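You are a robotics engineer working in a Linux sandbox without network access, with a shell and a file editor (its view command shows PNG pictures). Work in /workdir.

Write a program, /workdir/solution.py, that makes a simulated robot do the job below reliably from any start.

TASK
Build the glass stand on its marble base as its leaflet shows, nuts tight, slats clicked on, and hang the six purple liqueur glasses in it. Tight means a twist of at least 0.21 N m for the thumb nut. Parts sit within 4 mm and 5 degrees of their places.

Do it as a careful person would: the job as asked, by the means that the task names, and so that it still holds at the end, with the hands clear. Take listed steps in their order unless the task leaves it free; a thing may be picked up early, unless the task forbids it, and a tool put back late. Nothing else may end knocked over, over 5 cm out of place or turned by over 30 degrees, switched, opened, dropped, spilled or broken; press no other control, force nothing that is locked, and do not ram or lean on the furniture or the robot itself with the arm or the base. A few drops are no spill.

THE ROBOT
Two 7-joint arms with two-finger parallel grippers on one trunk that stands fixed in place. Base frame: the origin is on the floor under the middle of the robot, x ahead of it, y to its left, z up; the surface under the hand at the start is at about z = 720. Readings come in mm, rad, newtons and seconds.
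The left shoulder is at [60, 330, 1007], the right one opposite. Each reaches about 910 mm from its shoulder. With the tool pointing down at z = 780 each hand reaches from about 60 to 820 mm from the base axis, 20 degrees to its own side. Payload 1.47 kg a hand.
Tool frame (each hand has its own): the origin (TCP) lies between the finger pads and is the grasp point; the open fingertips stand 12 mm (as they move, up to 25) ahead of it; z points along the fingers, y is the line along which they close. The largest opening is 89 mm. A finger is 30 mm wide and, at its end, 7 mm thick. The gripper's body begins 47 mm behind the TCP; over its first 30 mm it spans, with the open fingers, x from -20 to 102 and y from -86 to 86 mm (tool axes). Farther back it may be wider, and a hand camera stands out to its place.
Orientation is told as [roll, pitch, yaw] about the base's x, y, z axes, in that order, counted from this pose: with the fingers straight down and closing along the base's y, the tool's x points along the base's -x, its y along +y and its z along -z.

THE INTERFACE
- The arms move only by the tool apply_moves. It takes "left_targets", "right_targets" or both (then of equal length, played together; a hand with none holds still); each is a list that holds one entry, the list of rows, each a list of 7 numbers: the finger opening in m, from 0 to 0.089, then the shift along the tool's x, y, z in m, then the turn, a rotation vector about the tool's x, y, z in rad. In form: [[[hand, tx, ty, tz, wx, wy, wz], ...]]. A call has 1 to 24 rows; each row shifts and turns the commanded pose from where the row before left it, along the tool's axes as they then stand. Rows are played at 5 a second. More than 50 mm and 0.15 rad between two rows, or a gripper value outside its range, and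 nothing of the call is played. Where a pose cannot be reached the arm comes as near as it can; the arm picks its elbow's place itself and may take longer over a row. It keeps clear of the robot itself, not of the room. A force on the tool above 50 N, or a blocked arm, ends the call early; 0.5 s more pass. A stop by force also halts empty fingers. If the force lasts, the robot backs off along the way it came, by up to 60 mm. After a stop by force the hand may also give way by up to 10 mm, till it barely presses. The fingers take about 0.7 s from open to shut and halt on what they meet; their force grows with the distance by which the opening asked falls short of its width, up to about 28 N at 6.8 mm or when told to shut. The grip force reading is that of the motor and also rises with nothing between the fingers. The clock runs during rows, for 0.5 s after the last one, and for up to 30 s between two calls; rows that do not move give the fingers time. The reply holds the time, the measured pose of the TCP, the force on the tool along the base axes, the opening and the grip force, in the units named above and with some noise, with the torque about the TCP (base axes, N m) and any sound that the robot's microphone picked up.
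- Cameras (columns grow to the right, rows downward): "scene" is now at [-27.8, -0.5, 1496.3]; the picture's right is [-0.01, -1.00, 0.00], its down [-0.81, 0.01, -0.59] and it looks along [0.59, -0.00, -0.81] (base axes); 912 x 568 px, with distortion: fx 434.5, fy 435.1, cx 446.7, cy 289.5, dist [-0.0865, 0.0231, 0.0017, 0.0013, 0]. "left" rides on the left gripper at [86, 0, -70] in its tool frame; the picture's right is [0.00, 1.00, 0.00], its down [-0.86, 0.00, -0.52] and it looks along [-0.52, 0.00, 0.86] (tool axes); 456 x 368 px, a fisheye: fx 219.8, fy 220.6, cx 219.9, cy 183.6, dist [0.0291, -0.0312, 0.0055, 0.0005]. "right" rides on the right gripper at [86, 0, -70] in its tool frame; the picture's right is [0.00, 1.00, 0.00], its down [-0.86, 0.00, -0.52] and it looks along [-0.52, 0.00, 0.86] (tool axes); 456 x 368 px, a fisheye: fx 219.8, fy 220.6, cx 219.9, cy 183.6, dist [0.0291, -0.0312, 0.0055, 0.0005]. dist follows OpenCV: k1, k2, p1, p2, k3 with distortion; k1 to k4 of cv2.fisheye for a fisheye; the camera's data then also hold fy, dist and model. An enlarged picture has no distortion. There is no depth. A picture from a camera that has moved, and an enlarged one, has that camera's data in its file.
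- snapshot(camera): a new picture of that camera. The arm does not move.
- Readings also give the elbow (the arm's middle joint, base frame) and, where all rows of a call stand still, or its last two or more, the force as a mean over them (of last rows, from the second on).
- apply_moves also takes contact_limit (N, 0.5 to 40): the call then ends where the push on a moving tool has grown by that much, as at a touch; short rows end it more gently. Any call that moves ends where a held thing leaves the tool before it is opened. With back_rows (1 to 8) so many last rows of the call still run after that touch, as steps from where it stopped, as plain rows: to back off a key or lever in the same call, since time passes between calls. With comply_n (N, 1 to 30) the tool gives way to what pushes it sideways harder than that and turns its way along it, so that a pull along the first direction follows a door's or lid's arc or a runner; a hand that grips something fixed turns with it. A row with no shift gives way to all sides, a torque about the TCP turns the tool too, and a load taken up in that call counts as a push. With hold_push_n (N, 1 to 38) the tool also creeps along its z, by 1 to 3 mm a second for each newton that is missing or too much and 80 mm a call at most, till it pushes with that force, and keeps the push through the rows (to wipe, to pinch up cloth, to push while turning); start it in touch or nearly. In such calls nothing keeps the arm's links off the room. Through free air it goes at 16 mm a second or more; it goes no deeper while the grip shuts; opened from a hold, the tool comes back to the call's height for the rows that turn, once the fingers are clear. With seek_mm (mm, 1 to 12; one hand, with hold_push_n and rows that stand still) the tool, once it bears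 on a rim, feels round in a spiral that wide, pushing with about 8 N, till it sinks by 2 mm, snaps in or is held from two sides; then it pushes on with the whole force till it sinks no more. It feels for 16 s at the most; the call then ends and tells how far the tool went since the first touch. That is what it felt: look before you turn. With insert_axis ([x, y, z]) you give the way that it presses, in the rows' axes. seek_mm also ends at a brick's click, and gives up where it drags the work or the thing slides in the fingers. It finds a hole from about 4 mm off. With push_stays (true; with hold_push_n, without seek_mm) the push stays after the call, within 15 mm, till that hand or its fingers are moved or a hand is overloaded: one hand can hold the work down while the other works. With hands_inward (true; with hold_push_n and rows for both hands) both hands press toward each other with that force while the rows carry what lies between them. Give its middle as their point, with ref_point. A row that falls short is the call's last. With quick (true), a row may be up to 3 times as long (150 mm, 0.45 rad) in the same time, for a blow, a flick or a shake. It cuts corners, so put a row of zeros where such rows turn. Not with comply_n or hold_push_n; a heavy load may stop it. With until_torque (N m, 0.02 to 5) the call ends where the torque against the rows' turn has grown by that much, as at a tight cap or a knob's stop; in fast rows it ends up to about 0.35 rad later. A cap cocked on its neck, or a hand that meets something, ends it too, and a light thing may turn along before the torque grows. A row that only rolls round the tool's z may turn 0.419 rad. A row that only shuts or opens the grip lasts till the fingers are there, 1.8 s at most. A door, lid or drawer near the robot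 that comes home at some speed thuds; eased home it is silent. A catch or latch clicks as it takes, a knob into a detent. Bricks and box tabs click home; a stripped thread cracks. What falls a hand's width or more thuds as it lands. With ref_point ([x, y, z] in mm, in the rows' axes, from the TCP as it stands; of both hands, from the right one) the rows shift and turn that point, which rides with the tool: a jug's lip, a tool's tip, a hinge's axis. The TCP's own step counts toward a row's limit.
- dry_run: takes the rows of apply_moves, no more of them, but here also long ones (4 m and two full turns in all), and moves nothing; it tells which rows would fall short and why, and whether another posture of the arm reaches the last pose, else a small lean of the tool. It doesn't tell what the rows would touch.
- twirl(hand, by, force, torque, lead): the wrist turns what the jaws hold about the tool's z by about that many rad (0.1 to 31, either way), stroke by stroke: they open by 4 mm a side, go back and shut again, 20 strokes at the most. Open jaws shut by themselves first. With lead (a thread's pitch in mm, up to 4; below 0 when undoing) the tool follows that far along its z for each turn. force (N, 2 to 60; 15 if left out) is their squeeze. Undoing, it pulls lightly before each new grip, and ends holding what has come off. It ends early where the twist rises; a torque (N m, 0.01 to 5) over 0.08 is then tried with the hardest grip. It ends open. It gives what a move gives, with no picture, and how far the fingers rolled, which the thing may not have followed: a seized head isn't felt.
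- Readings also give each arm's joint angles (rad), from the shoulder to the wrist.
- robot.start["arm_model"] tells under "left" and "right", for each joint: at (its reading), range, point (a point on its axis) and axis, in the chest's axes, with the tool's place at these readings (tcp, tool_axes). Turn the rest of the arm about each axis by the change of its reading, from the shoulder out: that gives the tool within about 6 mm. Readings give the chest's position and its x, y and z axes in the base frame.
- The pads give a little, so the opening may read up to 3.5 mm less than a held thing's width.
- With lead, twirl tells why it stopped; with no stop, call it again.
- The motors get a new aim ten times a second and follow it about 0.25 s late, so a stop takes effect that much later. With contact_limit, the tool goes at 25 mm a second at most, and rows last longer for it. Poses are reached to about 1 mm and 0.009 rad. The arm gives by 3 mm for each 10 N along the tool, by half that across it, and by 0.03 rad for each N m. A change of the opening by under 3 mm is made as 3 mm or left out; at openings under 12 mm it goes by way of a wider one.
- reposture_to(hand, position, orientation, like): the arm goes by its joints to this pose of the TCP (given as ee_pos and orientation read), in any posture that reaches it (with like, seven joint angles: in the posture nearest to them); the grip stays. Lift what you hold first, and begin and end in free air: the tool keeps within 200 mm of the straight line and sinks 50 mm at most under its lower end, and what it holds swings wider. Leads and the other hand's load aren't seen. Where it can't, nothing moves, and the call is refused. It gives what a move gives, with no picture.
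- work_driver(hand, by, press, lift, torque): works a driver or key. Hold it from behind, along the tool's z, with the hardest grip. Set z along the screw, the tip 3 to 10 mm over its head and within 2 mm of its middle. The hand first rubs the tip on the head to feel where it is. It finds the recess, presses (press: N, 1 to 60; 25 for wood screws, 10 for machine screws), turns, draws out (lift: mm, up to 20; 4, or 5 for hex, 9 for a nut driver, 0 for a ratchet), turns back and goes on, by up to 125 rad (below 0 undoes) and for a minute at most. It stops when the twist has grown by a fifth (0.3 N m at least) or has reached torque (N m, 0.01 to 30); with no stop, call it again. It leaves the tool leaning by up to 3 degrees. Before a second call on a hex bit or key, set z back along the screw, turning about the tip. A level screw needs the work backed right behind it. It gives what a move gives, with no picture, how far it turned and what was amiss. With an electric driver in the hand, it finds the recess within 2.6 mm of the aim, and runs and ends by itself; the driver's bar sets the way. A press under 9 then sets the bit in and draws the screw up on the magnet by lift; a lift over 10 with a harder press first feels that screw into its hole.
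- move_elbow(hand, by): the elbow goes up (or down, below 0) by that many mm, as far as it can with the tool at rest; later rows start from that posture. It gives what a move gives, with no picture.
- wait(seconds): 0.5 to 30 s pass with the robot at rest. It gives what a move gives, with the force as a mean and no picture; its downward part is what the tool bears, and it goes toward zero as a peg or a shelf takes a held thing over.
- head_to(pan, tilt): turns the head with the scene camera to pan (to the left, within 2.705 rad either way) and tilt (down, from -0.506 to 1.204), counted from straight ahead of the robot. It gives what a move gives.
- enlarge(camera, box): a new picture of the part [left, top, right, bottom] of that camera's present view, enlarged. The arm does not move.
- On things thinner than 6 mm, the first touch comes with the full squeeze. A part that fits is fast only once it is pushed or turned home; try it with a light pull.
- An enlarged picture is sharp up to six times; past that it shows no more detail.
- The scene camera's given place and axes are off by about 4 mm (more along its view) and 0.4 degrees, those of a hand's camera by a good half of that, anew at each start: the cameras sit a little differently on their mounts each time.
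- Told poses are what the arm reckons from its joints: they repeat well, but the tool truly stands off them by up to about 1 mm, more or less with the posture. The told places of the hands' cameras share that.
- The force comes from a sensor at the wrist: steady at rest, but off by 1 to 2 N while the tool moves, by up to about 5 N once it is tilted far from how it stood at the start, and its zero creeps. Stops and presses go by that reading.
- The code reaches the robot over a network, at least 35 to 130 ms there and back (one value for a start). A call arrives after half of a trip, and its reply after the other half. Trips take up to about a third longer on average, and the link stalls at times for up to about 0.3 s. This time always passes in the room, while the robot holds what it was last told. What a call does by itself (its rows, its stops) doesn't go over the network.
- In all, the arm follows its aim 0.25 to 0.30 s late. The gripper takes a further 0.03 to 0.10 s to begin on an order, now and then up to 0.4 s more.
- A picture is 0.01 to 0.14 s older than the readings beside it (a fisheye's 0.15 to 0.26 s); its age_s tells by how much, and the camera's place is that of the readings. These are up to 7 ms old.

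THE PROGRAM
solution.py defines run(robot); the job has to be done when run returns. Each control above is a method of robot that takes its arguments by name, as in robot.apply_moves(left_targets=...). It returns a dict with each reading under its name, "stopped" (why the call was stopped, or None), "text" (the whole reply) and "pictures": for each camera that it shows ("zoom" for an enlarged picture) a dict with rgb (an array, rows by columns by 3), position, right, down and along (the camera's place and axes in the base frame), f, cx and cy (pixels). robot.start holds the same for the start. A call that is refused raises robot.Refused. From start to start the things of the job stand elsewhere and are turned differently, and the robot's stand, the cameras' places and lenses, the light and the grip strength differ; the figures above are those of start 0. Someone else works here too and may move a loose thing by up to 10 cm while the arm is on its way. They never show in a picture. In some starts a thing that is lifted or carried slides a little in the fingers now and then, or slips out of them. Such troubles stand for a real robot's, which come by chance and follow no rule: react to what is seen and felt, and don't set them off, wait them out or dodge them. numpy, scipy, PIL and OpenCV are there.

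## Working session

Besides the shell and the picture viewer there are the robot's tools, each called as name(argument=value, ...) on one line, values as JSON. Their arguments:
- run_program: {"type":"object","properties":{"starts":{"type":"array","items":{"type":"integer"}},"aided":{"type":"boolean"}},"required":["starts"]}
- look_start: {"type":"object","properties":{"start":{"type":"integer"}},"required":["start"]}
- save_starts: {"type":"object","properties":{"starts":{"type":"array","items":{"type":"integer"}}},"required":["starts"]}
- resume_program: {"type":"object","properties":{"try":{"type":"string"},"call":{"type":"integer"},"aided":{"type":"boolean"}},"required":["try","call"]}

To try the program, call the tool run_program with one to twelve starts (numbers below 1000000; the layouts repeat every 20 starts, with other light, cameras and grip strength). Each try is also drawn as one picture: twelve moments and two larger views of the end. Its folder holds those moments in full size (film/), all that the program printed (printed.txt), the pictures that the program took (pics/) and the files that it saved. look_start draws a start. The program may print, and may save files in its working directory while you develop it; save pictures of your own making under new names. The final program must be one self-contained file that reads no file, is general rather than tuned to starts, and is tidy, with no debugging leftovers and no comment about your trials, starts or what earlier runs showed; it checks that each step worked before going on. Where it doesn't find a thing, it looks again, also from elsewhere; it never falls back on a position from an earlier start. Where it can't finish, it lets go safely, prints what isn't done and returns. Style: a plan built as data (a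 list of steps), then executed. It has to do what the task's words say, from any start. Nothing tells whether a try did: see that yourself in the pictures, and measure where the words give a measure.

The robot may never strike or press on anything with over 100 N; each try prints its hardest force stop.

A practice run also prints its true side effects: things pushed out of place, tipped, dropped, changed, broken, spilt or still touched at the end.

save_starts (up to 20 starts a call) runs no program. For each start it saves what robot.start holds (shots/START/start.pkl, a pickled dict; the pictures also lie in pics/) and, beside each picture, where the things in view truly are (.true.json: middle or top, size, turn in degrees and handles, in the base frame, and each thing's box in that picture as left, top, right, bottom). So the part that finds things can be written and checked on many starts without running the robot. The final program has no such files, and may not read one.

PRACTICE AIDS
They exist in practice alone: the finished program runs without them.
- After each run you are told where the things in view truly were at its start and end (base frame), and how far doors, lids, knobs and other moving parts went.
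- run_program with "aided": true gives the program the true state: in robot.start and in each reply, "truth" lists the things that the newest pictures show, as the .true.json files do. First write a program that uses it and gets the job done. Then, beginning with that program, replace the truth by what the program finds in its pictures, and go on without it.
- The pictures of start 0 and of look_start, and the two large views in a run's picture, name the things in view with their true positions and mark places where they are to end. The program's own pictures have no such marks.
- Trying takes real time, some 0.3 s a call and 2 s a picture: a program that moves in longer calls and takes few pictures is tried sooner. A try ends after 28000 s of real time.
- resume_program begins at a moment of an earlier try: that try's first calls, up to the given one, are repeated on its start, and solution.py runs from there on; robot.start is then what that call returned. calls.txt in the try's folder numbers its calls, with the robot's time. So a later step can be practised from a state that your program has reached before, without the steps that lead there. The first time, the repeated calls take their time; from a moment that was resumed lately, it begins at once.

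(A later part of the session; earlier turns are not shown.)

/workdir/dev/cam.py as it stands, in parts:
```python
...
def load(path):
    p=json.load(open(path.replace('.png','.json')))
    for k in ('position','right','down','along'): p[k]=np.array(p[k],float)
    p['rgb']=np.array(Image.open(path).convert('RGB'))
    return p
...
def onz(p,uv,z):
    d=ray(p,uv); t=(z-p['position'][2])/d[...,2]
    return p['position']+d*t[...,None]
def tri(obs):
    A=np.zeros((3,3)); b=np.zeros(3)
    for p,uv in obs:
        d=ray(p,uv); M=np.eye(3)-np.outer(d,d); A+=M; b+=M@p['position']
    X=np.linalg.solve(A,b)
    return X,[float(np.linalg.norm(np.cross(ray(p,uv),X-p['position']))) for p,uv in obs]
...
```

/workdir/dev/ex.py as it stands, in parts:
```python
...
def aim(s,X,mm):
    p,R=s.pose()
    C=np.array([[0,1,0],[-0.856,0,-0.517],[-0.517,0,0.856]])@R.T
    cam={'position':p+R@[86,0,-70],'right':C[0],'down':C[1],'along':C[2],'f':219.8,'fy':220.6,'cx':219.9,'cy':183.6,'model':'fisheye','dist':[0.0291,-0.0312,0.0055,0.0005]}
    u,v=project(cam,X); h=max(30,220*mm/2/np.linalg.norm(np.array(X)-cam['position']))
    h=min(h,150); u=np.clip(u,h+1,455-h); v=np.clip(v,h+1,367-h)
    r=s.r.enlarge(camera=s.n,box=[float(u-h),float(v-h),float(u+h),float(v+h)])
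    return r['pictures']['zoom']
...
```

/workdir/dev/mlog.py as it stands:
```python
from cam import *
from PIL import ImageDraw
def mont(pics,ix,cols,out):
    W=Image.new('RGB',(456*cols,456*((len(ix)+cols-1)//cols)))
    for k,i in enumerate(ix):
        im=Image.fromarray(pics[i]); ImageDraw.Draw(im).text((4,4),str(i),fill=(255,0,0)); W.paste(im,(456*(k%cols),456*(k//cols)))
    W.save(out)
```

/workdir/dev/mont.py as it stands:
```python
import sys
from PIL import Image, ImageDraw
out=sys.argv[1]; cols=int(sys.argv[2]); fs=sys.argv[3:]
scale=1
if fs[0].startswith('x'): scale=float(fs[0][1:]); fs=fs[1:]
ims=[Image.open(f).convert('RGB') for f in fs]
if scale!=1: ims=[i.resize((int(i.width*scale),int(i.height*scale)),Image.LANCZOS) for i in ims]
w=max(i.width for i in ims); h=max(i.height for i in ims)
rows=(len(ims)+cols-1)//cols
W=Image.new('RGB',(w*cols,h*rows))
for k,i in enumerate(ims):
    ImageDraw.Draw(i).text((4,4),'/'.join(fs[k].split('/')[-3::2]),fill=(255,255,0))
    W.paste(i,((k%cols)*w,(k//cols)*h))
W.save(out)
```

View /workdir/view/a.png

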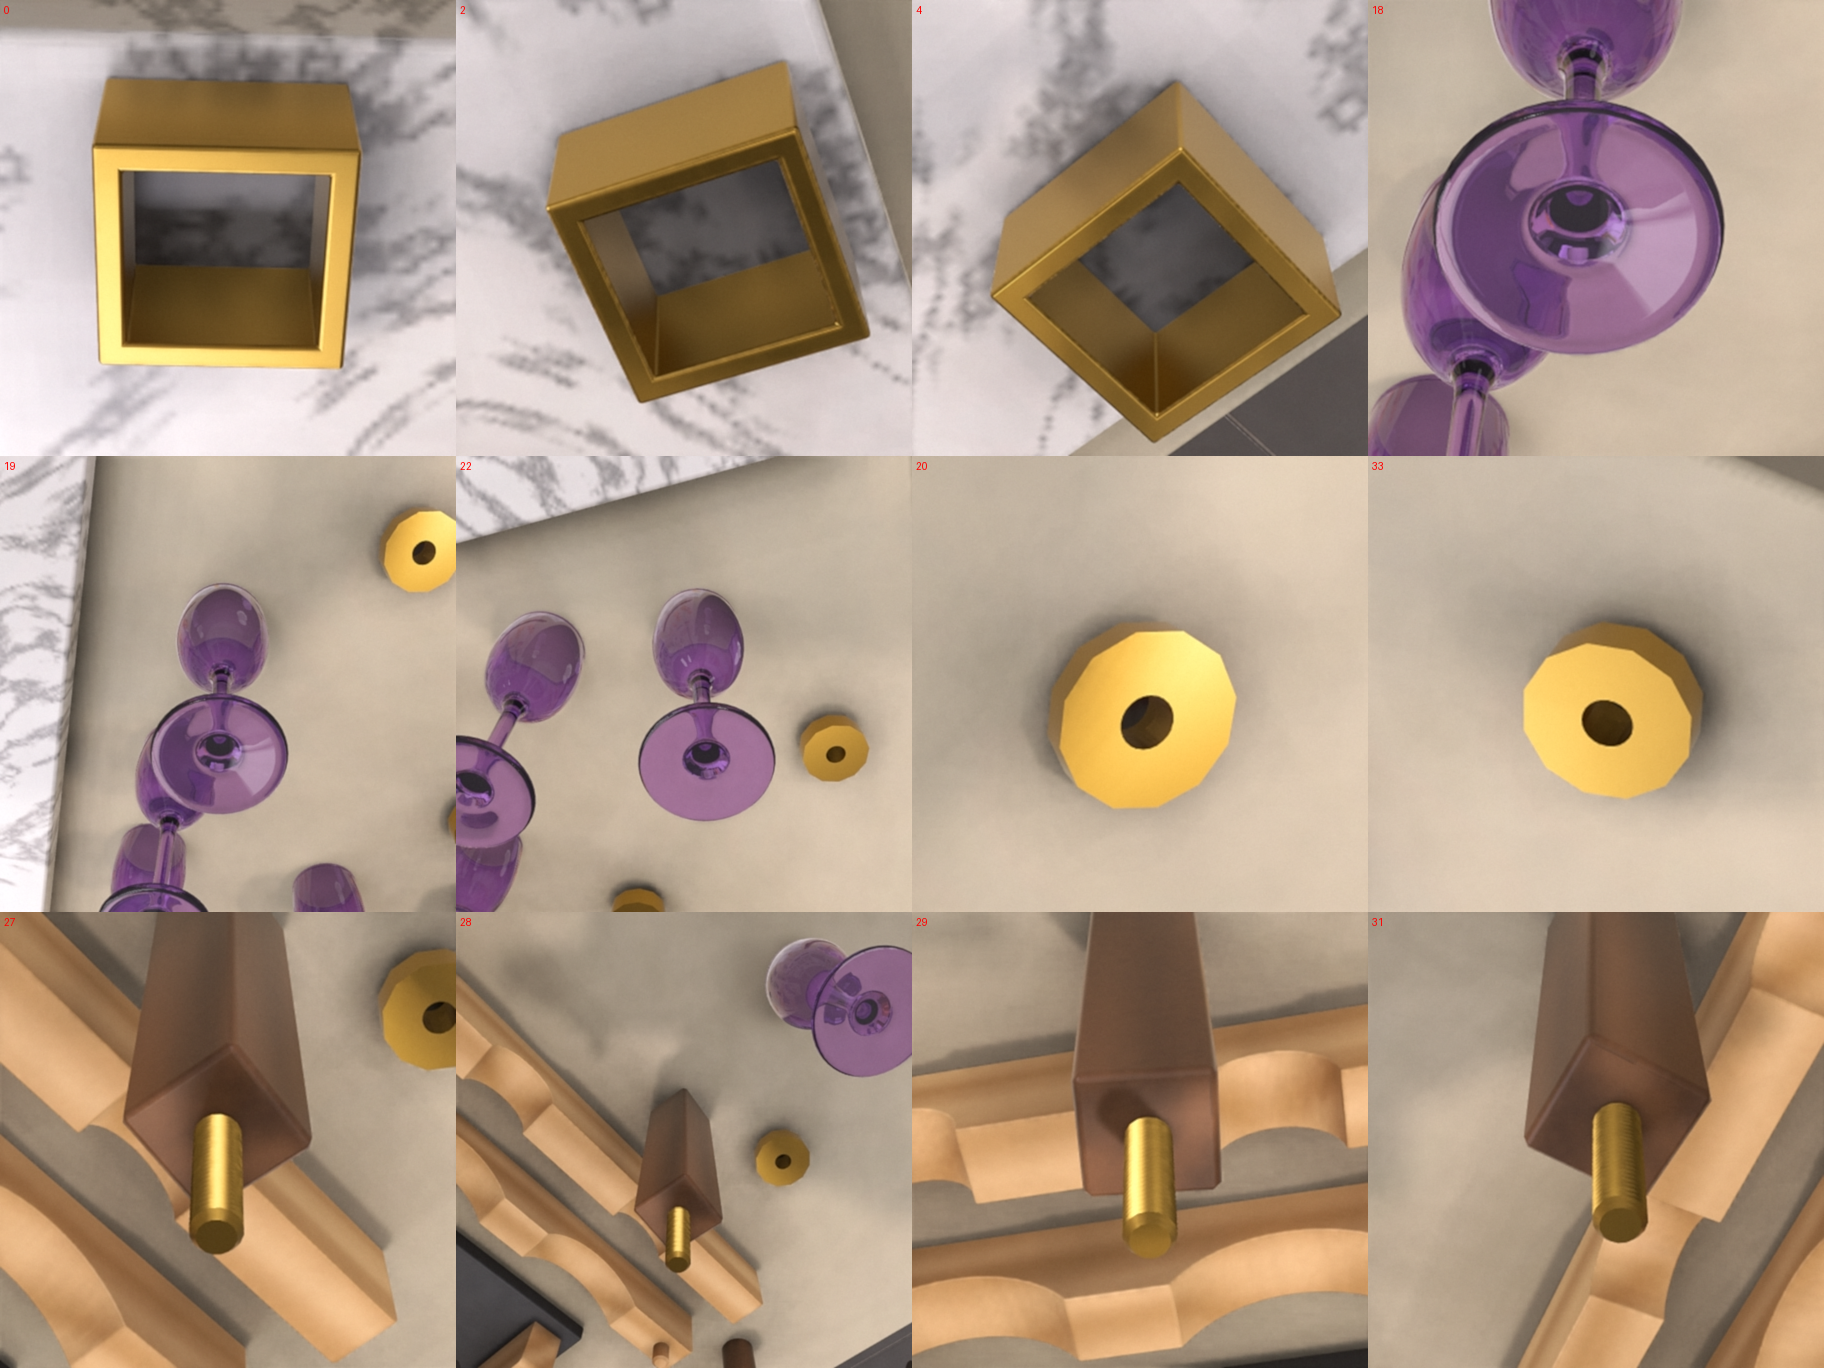

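View /workdir/view/b.png

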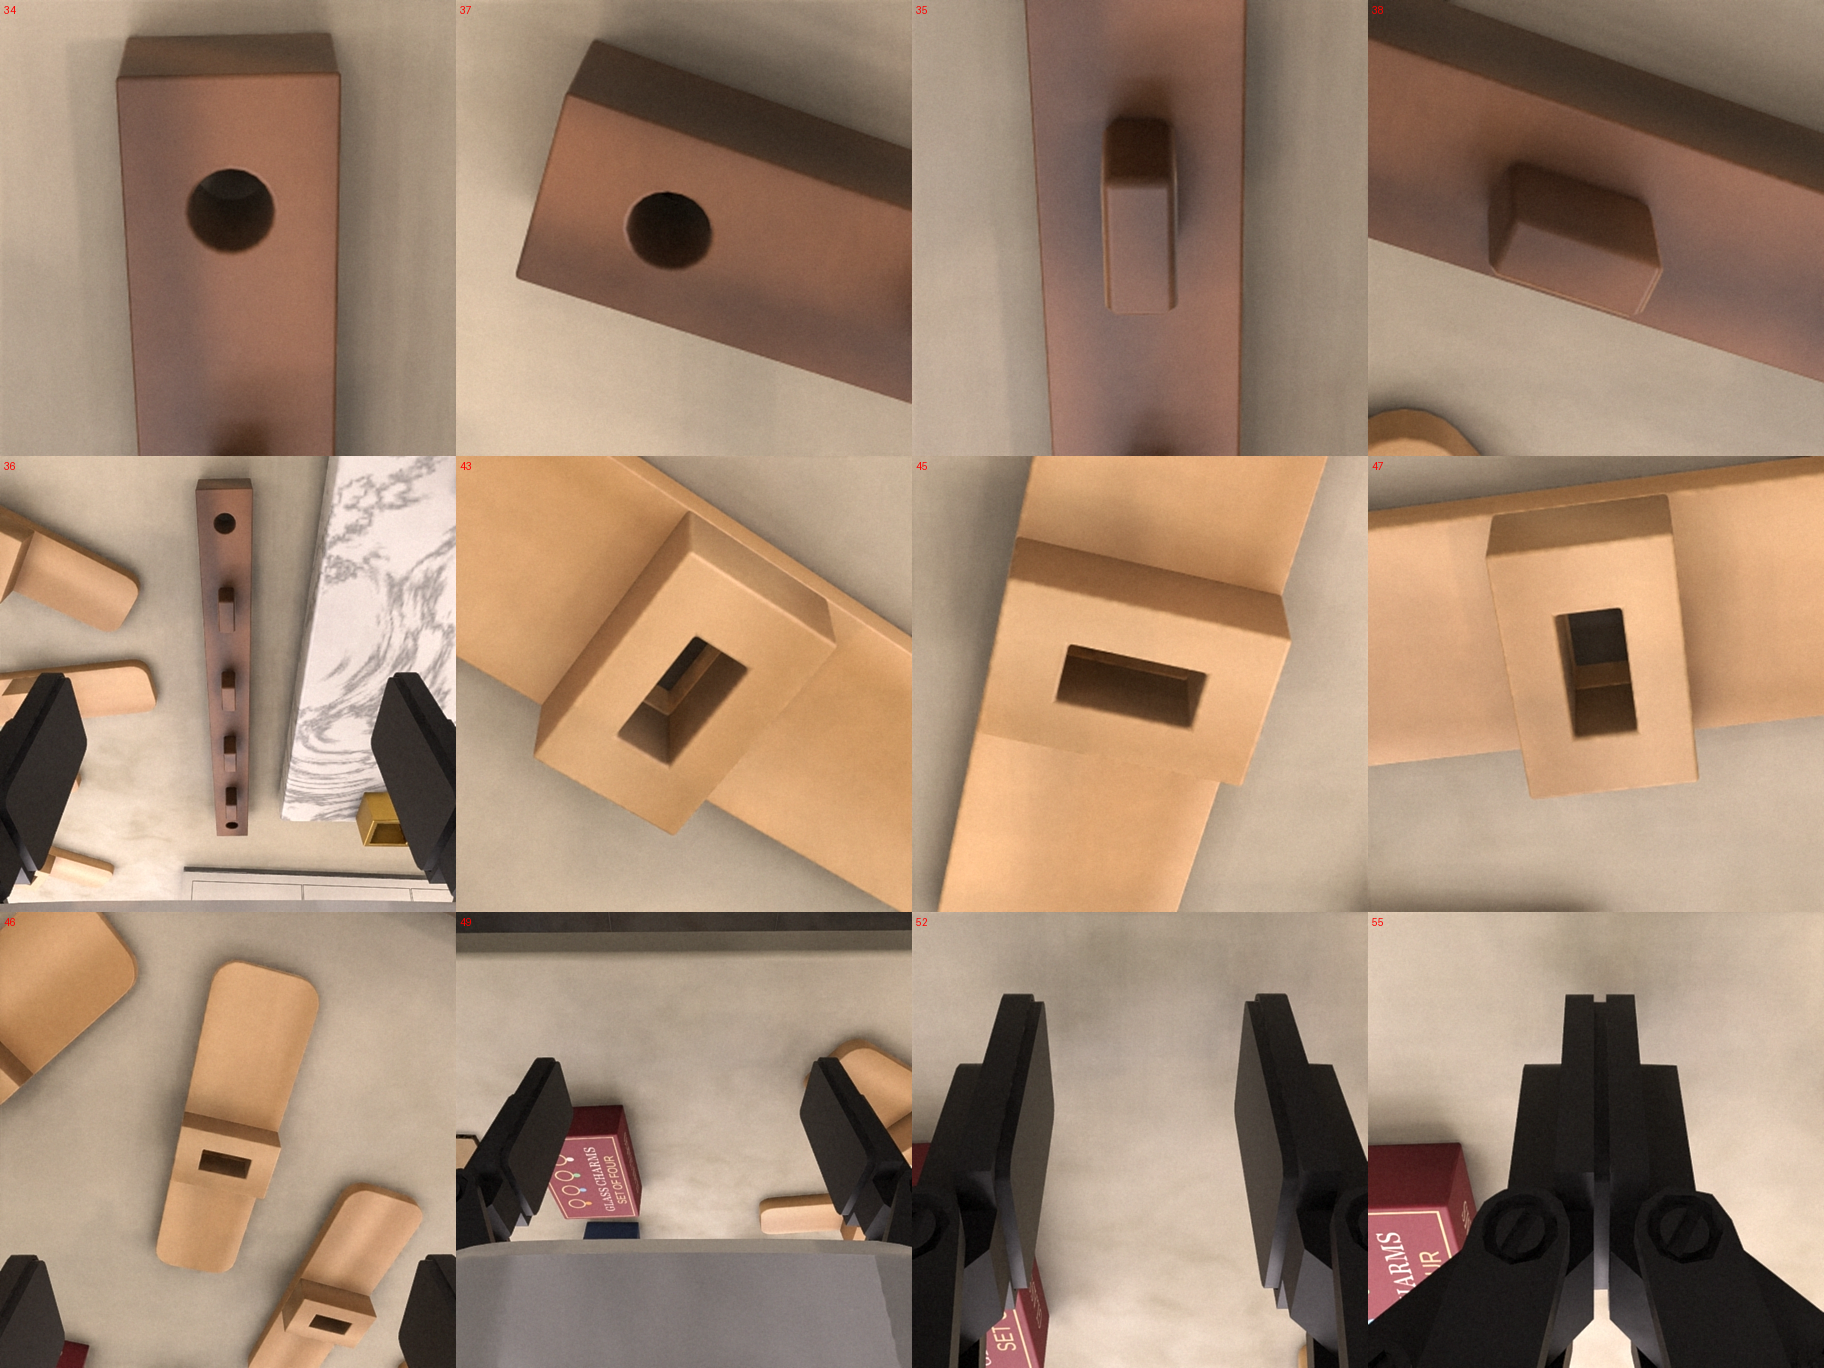

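```bash
cd /workdir
cat > dev/meas.py <<'EOF'
import numpy as np, cv2, pickle, sys
from scipy.spatial.transform import Rotation as Rot
from scipy.optimize import least_squares
from scipy.ndimage import gaussian_filter1d
from cam import R as camR
from mlog import mont
np.set_printoptions(precision=2,suppress=True,linewidth=150)
def rect(a,b,cx=0,cy=0): return np.array([[a,-b],[a,b],[-a,b],[-a,-b]])/2+[cx,cy]
def ngon(d,n,cx=0,cy=0): t=np.arange(n)*2*np.pi/n; return np.c_[np.cos(t),np.sin(t)]*d/2+[cx,cy]
def rrect(a,b,r,n=5):
    out=[]
    for k,(sx,sy) in enumerate([(1,1),(-1,1),(-1,-1),(1,-1)]):
        for t in np.linspace(0,np.pi/2,n)+k*np.pi/2: out.append([sx*(a/2-r)+r*np.cos(t),sy*(b/2-r)+r*np.sin(t)])
    return np.array(out)
class Shape:
    def __init__(s): s.A=[];s.B=[];s.N1=[];s.N2=[];s.S=[];s.solids=[]
    def edge(s,a,b,n1,n2,sm=0): s.A.append(a);s.B.append(b);s.N1.append(n1);s.N2.append(n2);s.S.append(sm)
    def prism(s,poly,z0,z1,smooth=0,bottom=1,top=1):
        n=len(poly); e=np.roll(poly,-1,0)-poly; N=np.c_[e[:,1],-e[:,0],np.zeros(n)]; N/=np.linalg.norm(N,axis=1,keepdims=True)
        for i in range(n):
            a,b=poly[i],poly[(i+1)%n]
            if top: s.edge([*a,z1],[*b,z1],[0,0,1],N[i])
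            if bottom: s.edge([*a,z0],[*b,z0],[0,0,-1],N[i])
            s.edge([*a,z0],[*a,z1],N[i],N[i-1],smooth)
        s.solids.append((np.r_[N,[[0,0,1],[0,0,-1]]],np.r_[(N[:,:2]*poly).sum(1),z1,-z0])); return s
    def rim(s,poly,z):
        for a,b in zip(poly,np.roll(poly,-1,0)): s.edge([*a,z],[*b,z],[0,0,1],[0,0,1])
        return s
    def done(s):
        for k in 'A B N1 N2 S'.split(): setattr(s,k,np.array(getattr(s,k),float))
        return s
class View:
    def __init__(s,p):
        s.p=p; s.R=camR(p); s.c=np.array(p['position'],float); s.lab=cv2.cvtColor(p['rgb'].astype(np.float32)/255,cv2.COLOR_RGB2Lab)
    def cam(s,cal): return s.R@Rot.from_rotvec(cal[3:6]/1000).as_matrix(), s.c+s.R@cal[:3]
    def proj(s,X,cal):
        R,c=s.cam(cal); q=(X-c)@R; return q[:,:2]/q[:,2:]*s.p['f']*(1+(cal[6]/1000 if len(cal)>6 else 0))+[s.p['cx'],s.p['cy']]
def place(P,pose): return P@Rot.from_euler('z',pose[3],degrees=True).as_matrix().T+pose[:3]
def match(v,sh,pose,cal,rad):
    c=(v.cam(cal)[1]-pose[:3])@Rot.from_euler('z',pose[3],degrees=True).as_matrix()
    L=np.linalg.norm(sh.B-sh.A,axis=1); n=np.maximum(1,(L/1.0).astype(int))
    ei=np.repeat(np.arange(len(L)),n); t=np.concatenate([(np.arange(k)+.5)/k for k in n])
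    P=sh.A[ei]+(sh.B-sh.A)[ei]*t[:,None]; D=c-P
    f1=(sh.N1[ei]*D).sum(1)>0; f2=(sh.N2[ei]*D).sum(1)>0
    ok=np.where(sh.S[ei]>0,f1^f2,f1|f2)
    for N,d in sh.solids:
        num=d-0.3-P@N.T; den=D@N.T; den[np.abs(den)<1e-9]=1e-9; tt=num/den
        lo=np.where(den<0,tt,0).max(1); hi=np.where(den>0,tt,1).min(1); ok&=~(lo<hi)
    uv=v.proj(place(P,pose),cal); uv2=v.proj(place(P+(sh.B-sh.A)[ei]*.01,pose),cal)
    T=uv2-uv; T/=np.linalg.norm(T,axis=1,keepdims=True)+1e-12; Nn=T[:,::-1]*[1,-1]
    h,w=v.lab.shape[:2]; ok&=(uv>rad+4).all(1)&(uv[:,0]<w-rad-4)&(uv[:,1]<h-rad-4)
    ei,t,uv,T,Nn=ei[ok],t[ok],uv[ok],T[ok],Nn[ok]
    if len(ei)==0: return ei,t,uv,Nn,t
    s=np.arange(-rad-3,rad+4.); prof=0
    for k in (-3,-1.5,0,1.5,3):
        g=(uv[:,None]+Nn[:,None]*s[None,:,None]+k*T[:,None]).astype(np.float32); prof=prof+cv2.remap(v.lab,g[...,0],g[...,1],cv2.INTER_LINEAR,borderMode=cv2.BORDER_REPLICATE)/5
    G=gaussian_filter1d(prof,1.0,axis=1,order=1); M=np.sqrt((G**2*[1,3,3]).sum(2))
    pk=(M>=np.roll(M,1,1))&(M>=np.roll(M,-1,1)); sc=np.sqrt(M)*pk*np.exp(-.5*(s/rad)**2); sc[:,:3]=0; sc[:,-3:]=0
    j=np.clip(sc.argmax(1),1,len(s)-2); i=np.arange(len(j)); a,b,c_=M[i,j-1],M[i,j],M[i,j+1]
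    off=s[j]+np.clip(.5*(a-c_)/np.minimum(a-2*b+c_,-1e-6),-.5,.5)
    return ei,t,uv+Nn*off[:,None],Nn,np.clip(b/2,0,1)*(sc.max(1)>0)
def solve(items,x0,free,rads=(16,10,6,4,3,3),prior={}):
    # items: list of (view, fn(x)->(shape,pose,cal))
    x=dict(x0)
    for rad in rads:
        ms=[match(v,*fn(x),rad) for v,fn in items]
        def res(p):
            y={**x,**dict(zip(free,p))}; out=[]; cache={}
            for (v,fn),(ei,t,q,N,w) in zip(items,ms):
                if fn not in cache: cache[fn]=fn(y)
                sh,pose,cal=cache[fn]; P=sh.A[ei]+(sh.B-sh.A)[ei]*t[:,None]
                out.append(((v.proj(place(P,pose),cal)-q)*N).sum(1)*w)
            out.append([(y[k]-x0[k])/s for k,s in prior.items()])
            return np.concatenate(out)
        r=least_squares(res,[x[k] for k in free],loss='soft_l1',f_scale=rad/5,max_nfev=12,diff_step=None); x.update(zip(free,r.x))
    print('med',np.median(np.abs(r.fun)).round(2),{k:round(float(x[k]),2) for k in free})
    pics=[]
    for v,fn in items:
        sh,pose,cal=fn(x); ei,t,q,N,w=match(v,sh,pose,cal,3); im=v.p['rgb'].copy()
        for u in v.proj(place(sh.A[ei]+(sh.B-sh.A)[ei]*t[:,None],pose),cal): cv2.circle(im,tuple(np.round(u*16).astype(int)),12,(0,255,0),-1,cv2.LINE_AA,4)
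        pics.append(im)
    return x,pics
def pose(x,k): return np.array([x[k+'x'],x[k+'y'],x[k+'z'],x[k+'a']])
def cal(x,k='L'): return np.array([x[k+str(i)] for i in range(7)])
EOF
cat > dev/m1.py <<'EOF'
from meas import *
log=pickle.load(open('../runs/006_start4/survey.pkl','rb')); V=[View(l[3]) for l in log]
x=dict(sx=348,sy=147,sz=755,sa=-1,so=31,si=25,sh=20,fx=586,fy=142,fz=755,fa=-1,bl=280,bw=140,bt=15,sp=238)
for k in 'LR':
    for i in range(7): x[k+str(i)]=0.
def sock(x): return Shape().prism(rect(x['so'],x['so']),-x['sh'],0).rim(rect(x['si'],x['si']),0).done()
for i in (0,2,4):
    f=lambda x:(sock(x),pose(x,'s'),cal(x))
    solve([(V[i],f)],x,['sx','sy','sz','sa'],rads=(30,20,16,10,6,4))
from cam import tri,onz
print(tri([(log[0][3],[228,259]),(log[2][3],[710-456,270]),(log[4][3],[1168-912,300])]))
x['L0']=0
its=[(V[i],f) for i in (0,2,4,6,10,14)]
x,p=solve(its,x,['sx','sy','sz','sa','so','si','sh','L0','L1','L3','L4'],rads=(30,20,16,10,6,4,3),prior={'L0':1,'L1':1,'L3':2,'L4':2})
mont(p,range(6),3,'../view/a.png')
pickle.dump(x,open('x1.pkl','wb'))
EOF
cd dev; python3 m1.py
```

```text
med 0.4 {'sx': 344.4, 'sy': 145.54, 'sz': 765.55, 'sa': -1.57}
med 0.95 {'sx': 344.48, 'sy': 145.92, 'sz': 765.57, 'sa': -1.55}
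med 0.28 {'sx': 339.11, 'sy': 154.18, 'sz': 729.24, 'sa': -1.95}
(array([344.67, 146.19, 764.31]), [0.15460011723576705, 0.38172694320343503, 0.3065054069018124])
med 0.47 {'sx': 347.4, 'sy': 146.63, 'sz': 756.33, 'sa': -1.81, 'so': 29.72, 'si': 29.56, 'sh': 21.79, 'L0': 0.55, 'L1': -4.71, 'L3': -9.58, 'L4': -6.16}
```

```bash
cd /workdir/dev; cat > m0.py <<'EOF'
from meas import *
from cam import tri,onz
log=pickle.load(open('../runs/006_start4/survey.pkl','rb')); P=[l[3] for l in log]
def T(t,*o): print(t,*tri([(P[i],[u%456,v%456]) for i,u,v in o]))
def O(t,i,z,*uv):
    q=onz(P[i],np.array(uv,float)%456,z); print(t,q.mean(0),'sides',np.linalg.norm(q-np.roll(q,1,0),axis=1))
O('sock out',0,764.3,(93,146),(362,150),(343,368),(100,363)); O('sock in',0,764.3,(118,170),(334,174),(321,349),(123,346))
T('foot',(18,1580,230),(22,707,763))
O('foot',18,825,(1434,230),(1724,230))
T('nut',(20,1147,722),(33,1607,724)); O('nut',20,735,(1060,722),(1237,715))
T('stud',(27,216,1237),(29,1149,1240),(31,1620,1226))
T('postcorner',(27,231,1047),(29,1076,1076))
O('post',27,840,(231,1044),(313,1141),(216,1205),(124,1119))
T('hole',(34,231,210),(37,669,231)); O('beamend',34,738,(117,77),(340,73)); O('hole',34,738,(187,210),(275,210))
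T('tenon',(35,1140,246),(38,1578,265)); O('ten',35,750,(1102,183),(1174,181),(1177,311),(1106,312))
T('boss',(43,683,701),(45,1132,686),(47,1597,674)); O('boss',47,742,(1486,556),(1673,533),(1698,779),(1531,797)); O('bosshole',47,742,(1554,615),(1622,607),(1638,731),(1573,739))
O('slat',46,726,(219,955),(325,980),(228,1279),(153,1262))
EOF
python3 m0.py
```

```text
sock out [344.97 145.79 764.3 ] sides [31.2  31.5  31.49 31.53]
sock in [345.12 145.73 764.3 ] sides [25.36 25.57 25.31 25.46]
foot [391.56 272.37 833.75] [0.1859514515531975, 0.18595145155337248]
foot [396.42 272.94 825.  ] sides [37.62 37.62]
nut [347.42 338.13 738.73] [0.030709742567584446, 0.03070974256765079]
nut [347.4  339.45 735.  ] sides [29.57 29.57]
stud [511.83 439.95 868.5 ] [0.14400025861164362, 0.18300009573288112, 0.05163805447626602]
postcorner [521.47 428.09 836.79] [0.35980184990264147, 0.3598018499026702]
post [512.79 438.32 840.  ] sides [21.59 21.69 20.03 21.95]
hole [371.84  30.73 736.57] [0.12081308501070424, 0.1208130850107135]
beamend [356.5   30.61 738.  ] sides [23.48 23.48]
hole [371.23  30.8  738.  ] sides [9.71 9.71]
tenon [412.17  31.47 749.16] [0.17273173434869862, 0.17273173434881572]
ten [411.75  31.53 750.  ] sides [16.64  7.61 16.76  7.87]
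boss [488.21 -81.61 738.69] [0.13187146336771716, 0.06038620266769149, 0.16178124493623783]
boss [486.12 -81.42 742.  ] sides [36.7  23.45 36.75 23.34]
bosshole [486.38 -81.51 742.  ] sides [18.83  8.77 18.7   8.88]
slat [487.63 -81.14 726.  ] sides [135.86  36.21 139.03  37.25]
```

```bash
cd /workdir/dev; cat > m1.py <<'EOF'
from meas import *
log=pickle.load(open('../runs/006_start4/survey.pkl','rb')); V=[View(l[3]) for l in log]
x=dict(sx=344.8,sy=146,sz=764.3,sa=-1.5,so=31.4,si=25.4,sh=22,fx=583,fy=140,fz=764,fa=-1.5,bl=280,bw=140,bt=20,sp=238)
for k in 'LR':
    for i in range(7): x[k+str(i)]=0.
def sock(x): return Shape().prism(rect(x['so'],x['so']),-x['sh'],0).rim(rect(x['si'],x['si']),0).done()
f=lambda x:(sock(x),pose(x,'s'),cal(x))
its=[(V[i],f) for i in (0,2,4,6,10,14)]
pr={'L0':1,'L1':1,'L3':2,'L4':2,'L5':2}
x,p=solve(its,x,['sx','sy','sz','sa','L0','L1','L3','L4','L5'],rads=(10,6,4,3),prior=pr)
x,p=solve(its,x,['sx','sy','sz','sa','so','si','sh','L0','L1','L3','L4','L5'],rads=(10,6,4,3),prior=pr)
g=lambda x:(sock(x),pose(x,'f'),cal(x))
its2=[(V[i],g) for i in (1,15,11)]
x['fz']=x['sz']
x,p2=solve(its2,x,['fx','fy'],rads=(30,20,10,6,4,3))
x,p2=solve(its2,x,['fx','fy','fz','fa'],rads=(6,4,3))
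mont(p[:3]+p[5:]+p2+[V[i].p['rgb'] for i in (8,9,12,13,16)],range(12),4,'../view/a.png')
pickle.dump(x,open('x1.pkl','wb'))
EOF
python3 m1.py
```

```text
med 0.93 {'sx': 344.26, 'sy': 146.27, 'sz': 763.34, 'sa': -1.56, 'L0': 0.54, 'L1': -0.85, 'L3': 2.34, 'L4': -0.29, 'L5': -1.14}
med 0.9 {'sx': 344.28, 'sy': 146.26, 'sz': 762.47, 'sa': -1.49, 'so': 31.65, 'si': 25.44, 'sh': 20.01, 'L0': 0.34, 'L1': -1.92, 'L3': -1.46, 'L4': 0.73, 'L5': -0.97}
med 0.75 {'fx': 581.51, 'fy': 140.36}
med 0.72 {'fx': 580.99, 'fy': 140.3, 'fz': 762.81, 'fa': -1.31}
```

View /workdir/view/a.png

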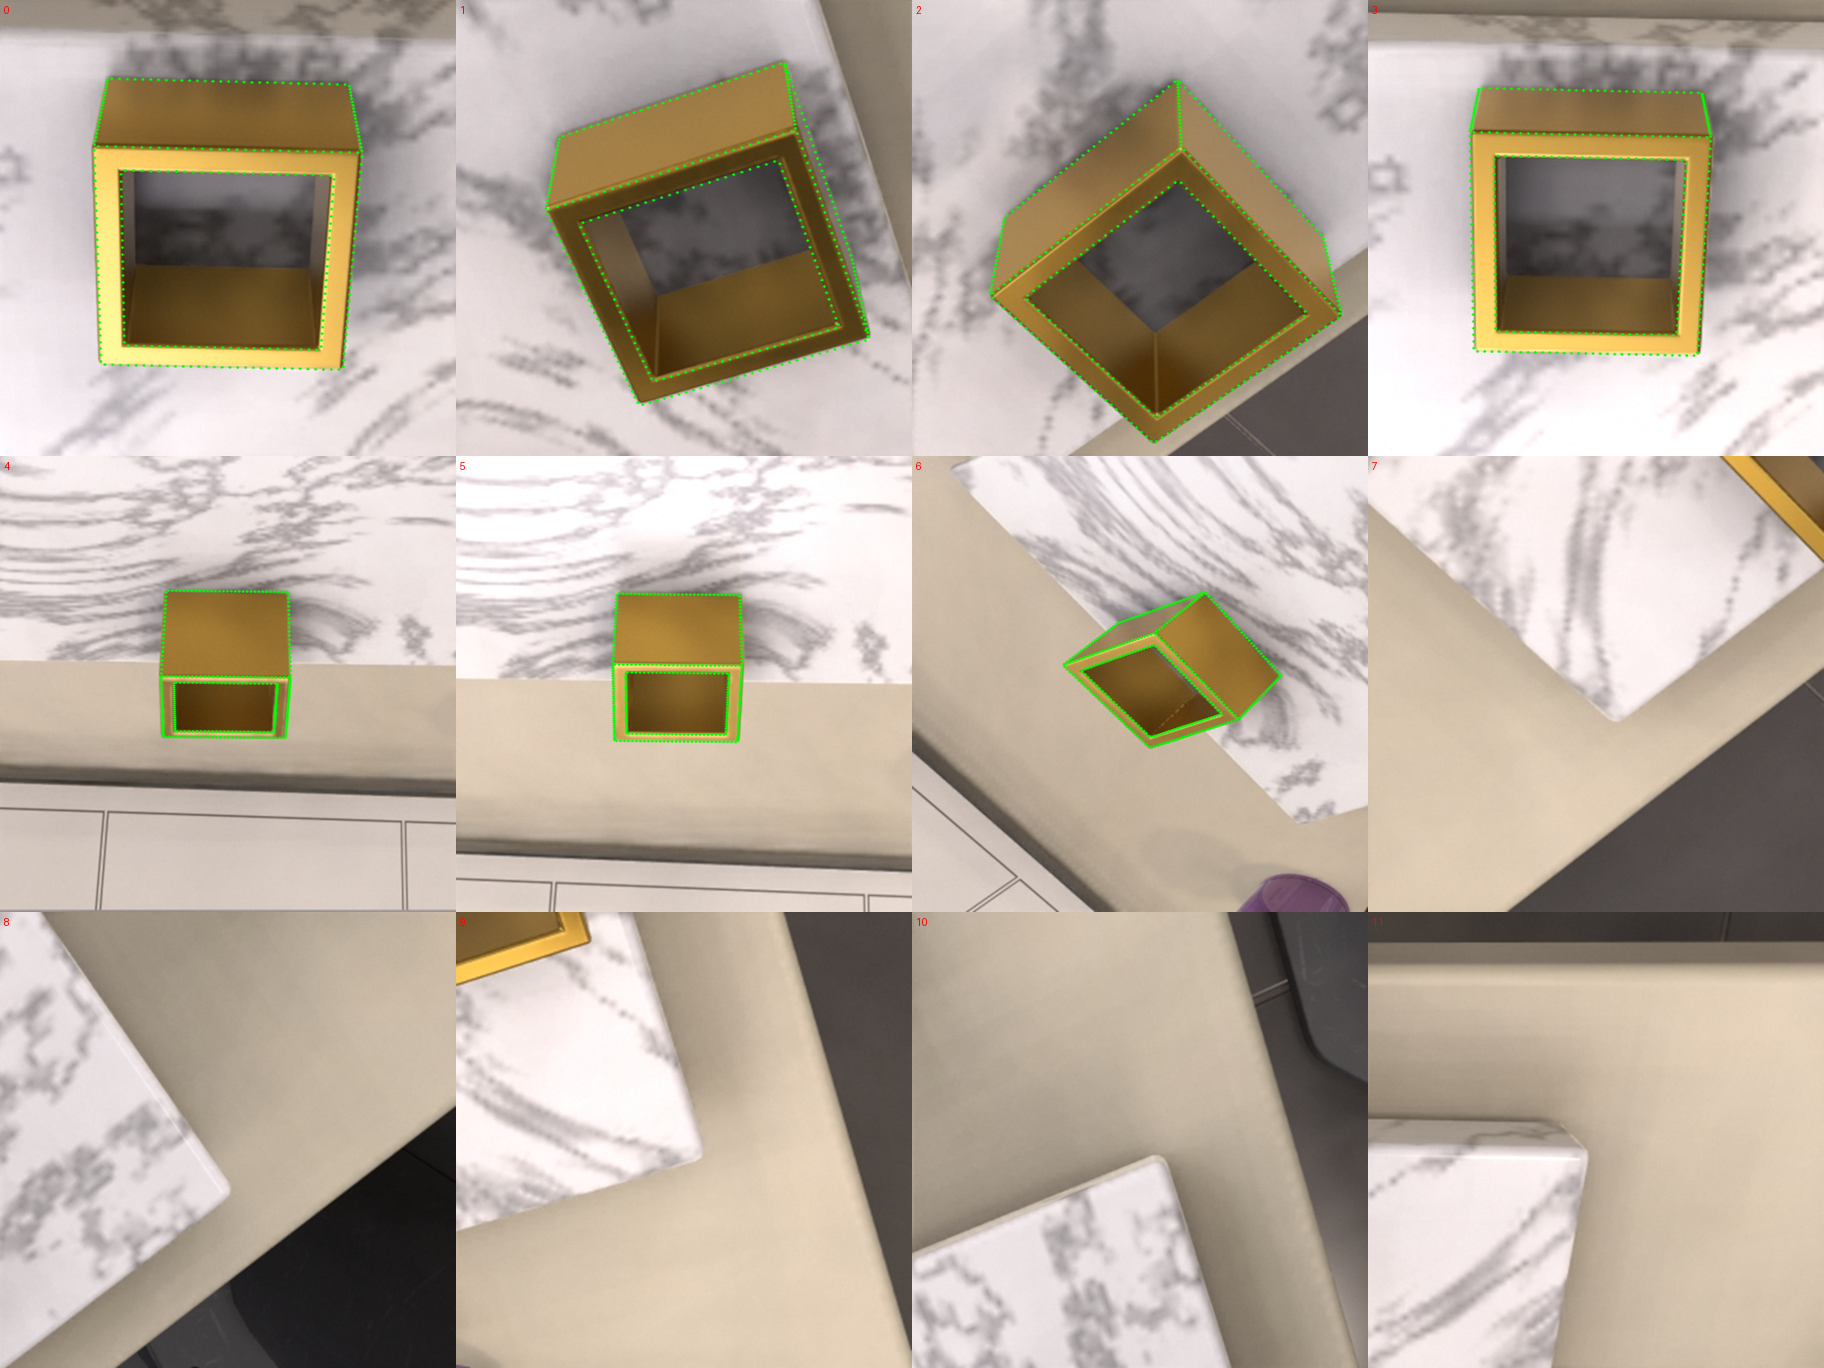

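```bash
cd /workdir/dev; cat > m2.py <<'EOF'
from meas import *
log=pickle.load(open('../runs/006_start4/survey.pkl','rb')); V=[View(l[3]) for l in log]
x=pickle.load(open('x1.pkl','rb'))
x.update(bx=462.6,by=143.3,bz=742.5,ba=-1.45,px=511.8,py=440,pz=837,pa=-14,pw=22.5,ph=117,sd=8,sl=31,
  nx=347.4,ny=338.1,nz=738,na=0,nd=29,nh=11,ni=8,gx=391.6,gy=272.4,gz=833,ga=0,gd=36,gt=2,
  ex=490,ey=32,ez=736.5,ea=0.8,el=266,ew=23.6,eh=16,hp=236,hd=9.8,tp=52,tl=17,tw=8,th=12.5,
  lx=488.2,ly=-81.6,lz=738.7,la=95.7,ll=136,lw=37.5,lt=6,lh=18,lr=10,lbw=24,hl=19,hw=9)
def base(x): return Shape().prism(rect(x['bl'],x['bw']),-x['bt'],0).done()
def post(x): return Shape().prism(rect(x['pw'],x['pw']),-x['ph'],0).prism(ngon(x['sd'],24),0,x['sl']-1,smooth=1,top=0).rim(ngon(x['sd']-2,24),x['sl']).done()
def nut(x): return Shape().prism(ngon(x['nd'],12),-x['nh'],0).rim(ngon(x['ni'],24),0).done()
def foot(x): return Shape().rim(ngon(x['gd'],48),0).done()
def beam(x):
    s=Shape().prism(rect(x['el'],x['ew']),-x['eh'],0)
    for k in (-1,1): s.rim(ngon(x['hd'],24,k*x['hp']/2),0)
    for k in (-1.5,-.5,.5,1.5): s.prism(rect(x['tl'],x['tw'],k*x['tp']),0,x['th'])
    return s.done()
def slat(x): return Shape().prism(rrect(x['ll'],x['lw'],x['lr']),-x['lh'],x['lt']-x['lh'],smooth=1).prism(rect(x['lbw'],x['lw']),x['lt']-x['lh'],0).rim(rect(x['hw'],x['hl']),0).done()
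def go(fn,k,ix,dims,c='L',first=(20,14,8),extra=[],prior={}):
    global x
    f=lambda x:(fn(x),pose(x,k),cal(x,c)); its=[(V[i],f) for i in ix]
    x,p=solve(its,x,[k+'x',k+'y',k+'z']+([k+'a'] if k!='g' else []),rads=first)
    x,p=solve(its,x,[k+'x',k+'y',k+'z']+([k+'a'] if k!='g' else [])+dims+extra,rads=(10,8,6,4,3,3),prior=prior); return p
A=go(base,'b',[8,9,12,13,16,17,15,1,11],['bl','bw','bt'])
B=go(post,'p',[27,29,31,28,30,32],['pw','ph','sd','sl'])
C=go(nut,'n',[20,23,26,33],['nd','nh','ni'],first=(14,8,8,8))
D=go(foot,'g',[18,21,24],['gd'])
E=go(beam,'e',range(34,43),'el ew eh hp hd tp tl tw th'.split(),'R',extra=['R0','R1'],prior={'R0':1,'R1':1})
F=go(slat,'l',range(43,49),'ll lw lt lh lr lbw hl hw'.split(),'R')
mont([A[4],B[0],B[1],B[5],C[0],C[2],D[1],E[0],E[4],E[2],F[0],F[5]],range(12),4,'../view/a.png')
pickle.dump(x,open('x2.pkl','wb'))
EOF
python3 m2.py
```

```text
med 1.26 {'bx': 462.73, 'by': 143.22, 'bz': 742.11, 'ba': -1.45}
med 0.49 {'bx': 463.25, 'by': 143.38, 'bz': 741.41, 'ba': -1.46, 'bl': 281.54, 'bw': 139.93, 'bt': 15.83}
med 0.78 {'px': 511.3, 'py': 439.97, 'pz': 834.51, 'pa': -5.93}
med 0.42 {'px': 511.27, 'py': 440.01, 'pz': 834.03, 'pa': -5.62, 'pw': 22.84, 'ph': 112.87, 'sd': 7.82, 'sl': 31.42}
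med 1.03 {'nx': 346.05, 'ny': 338.23, 'nz': 738.03, 'na': 0.55}
med 0.31 {'nx': 346.04, 'ny': 338.22, 'nz': 737.87, 'na': -2.76, 'nd': 29.1, 'nh': 9.97, 'ni': 8.62}
med 1.05 {'gx': 391.41, 'gy': 272.59, 'gz': 831.44}
med 0.72 {'gx': 391.4, 'gy': 272.57, 'gz': 831.43, 'gd': 36.2}
med 0.93 {'ex': 489.93, 'ey': 32.75, 'ez': 736.57, 'ea': 0.95}
med 0.36 {'ex': 466.85, 'ey': 32.44, 'ez': 792.94, 'ea': 0.97, 'el': 197.08, 'ew': 17.54, 'eh': 13.43, 'hp': 174.94, 'hd': 7.09, 'tp': 38.53, 'tl': 12.39, 'tw': 5.48, 'th': 10.54, 'R0': 0.16, 'R1': 26.38}
med 0.6 {'lx': 490.22, 'ly': -82.56, 'lz': 736.23, 'la': 95.2}
med 0.29 {'lx': 491.7, 'ly': -82.31, 'lz': 735.06, 'la': 94.65, 'll': 137.23, 'lw': 35.84, 'lt': 18.45, 'lh': 28.43, 'lr': 9.13, 'lbw': 21.94, 'hl': 14.71, 'hw': 9.07}
```

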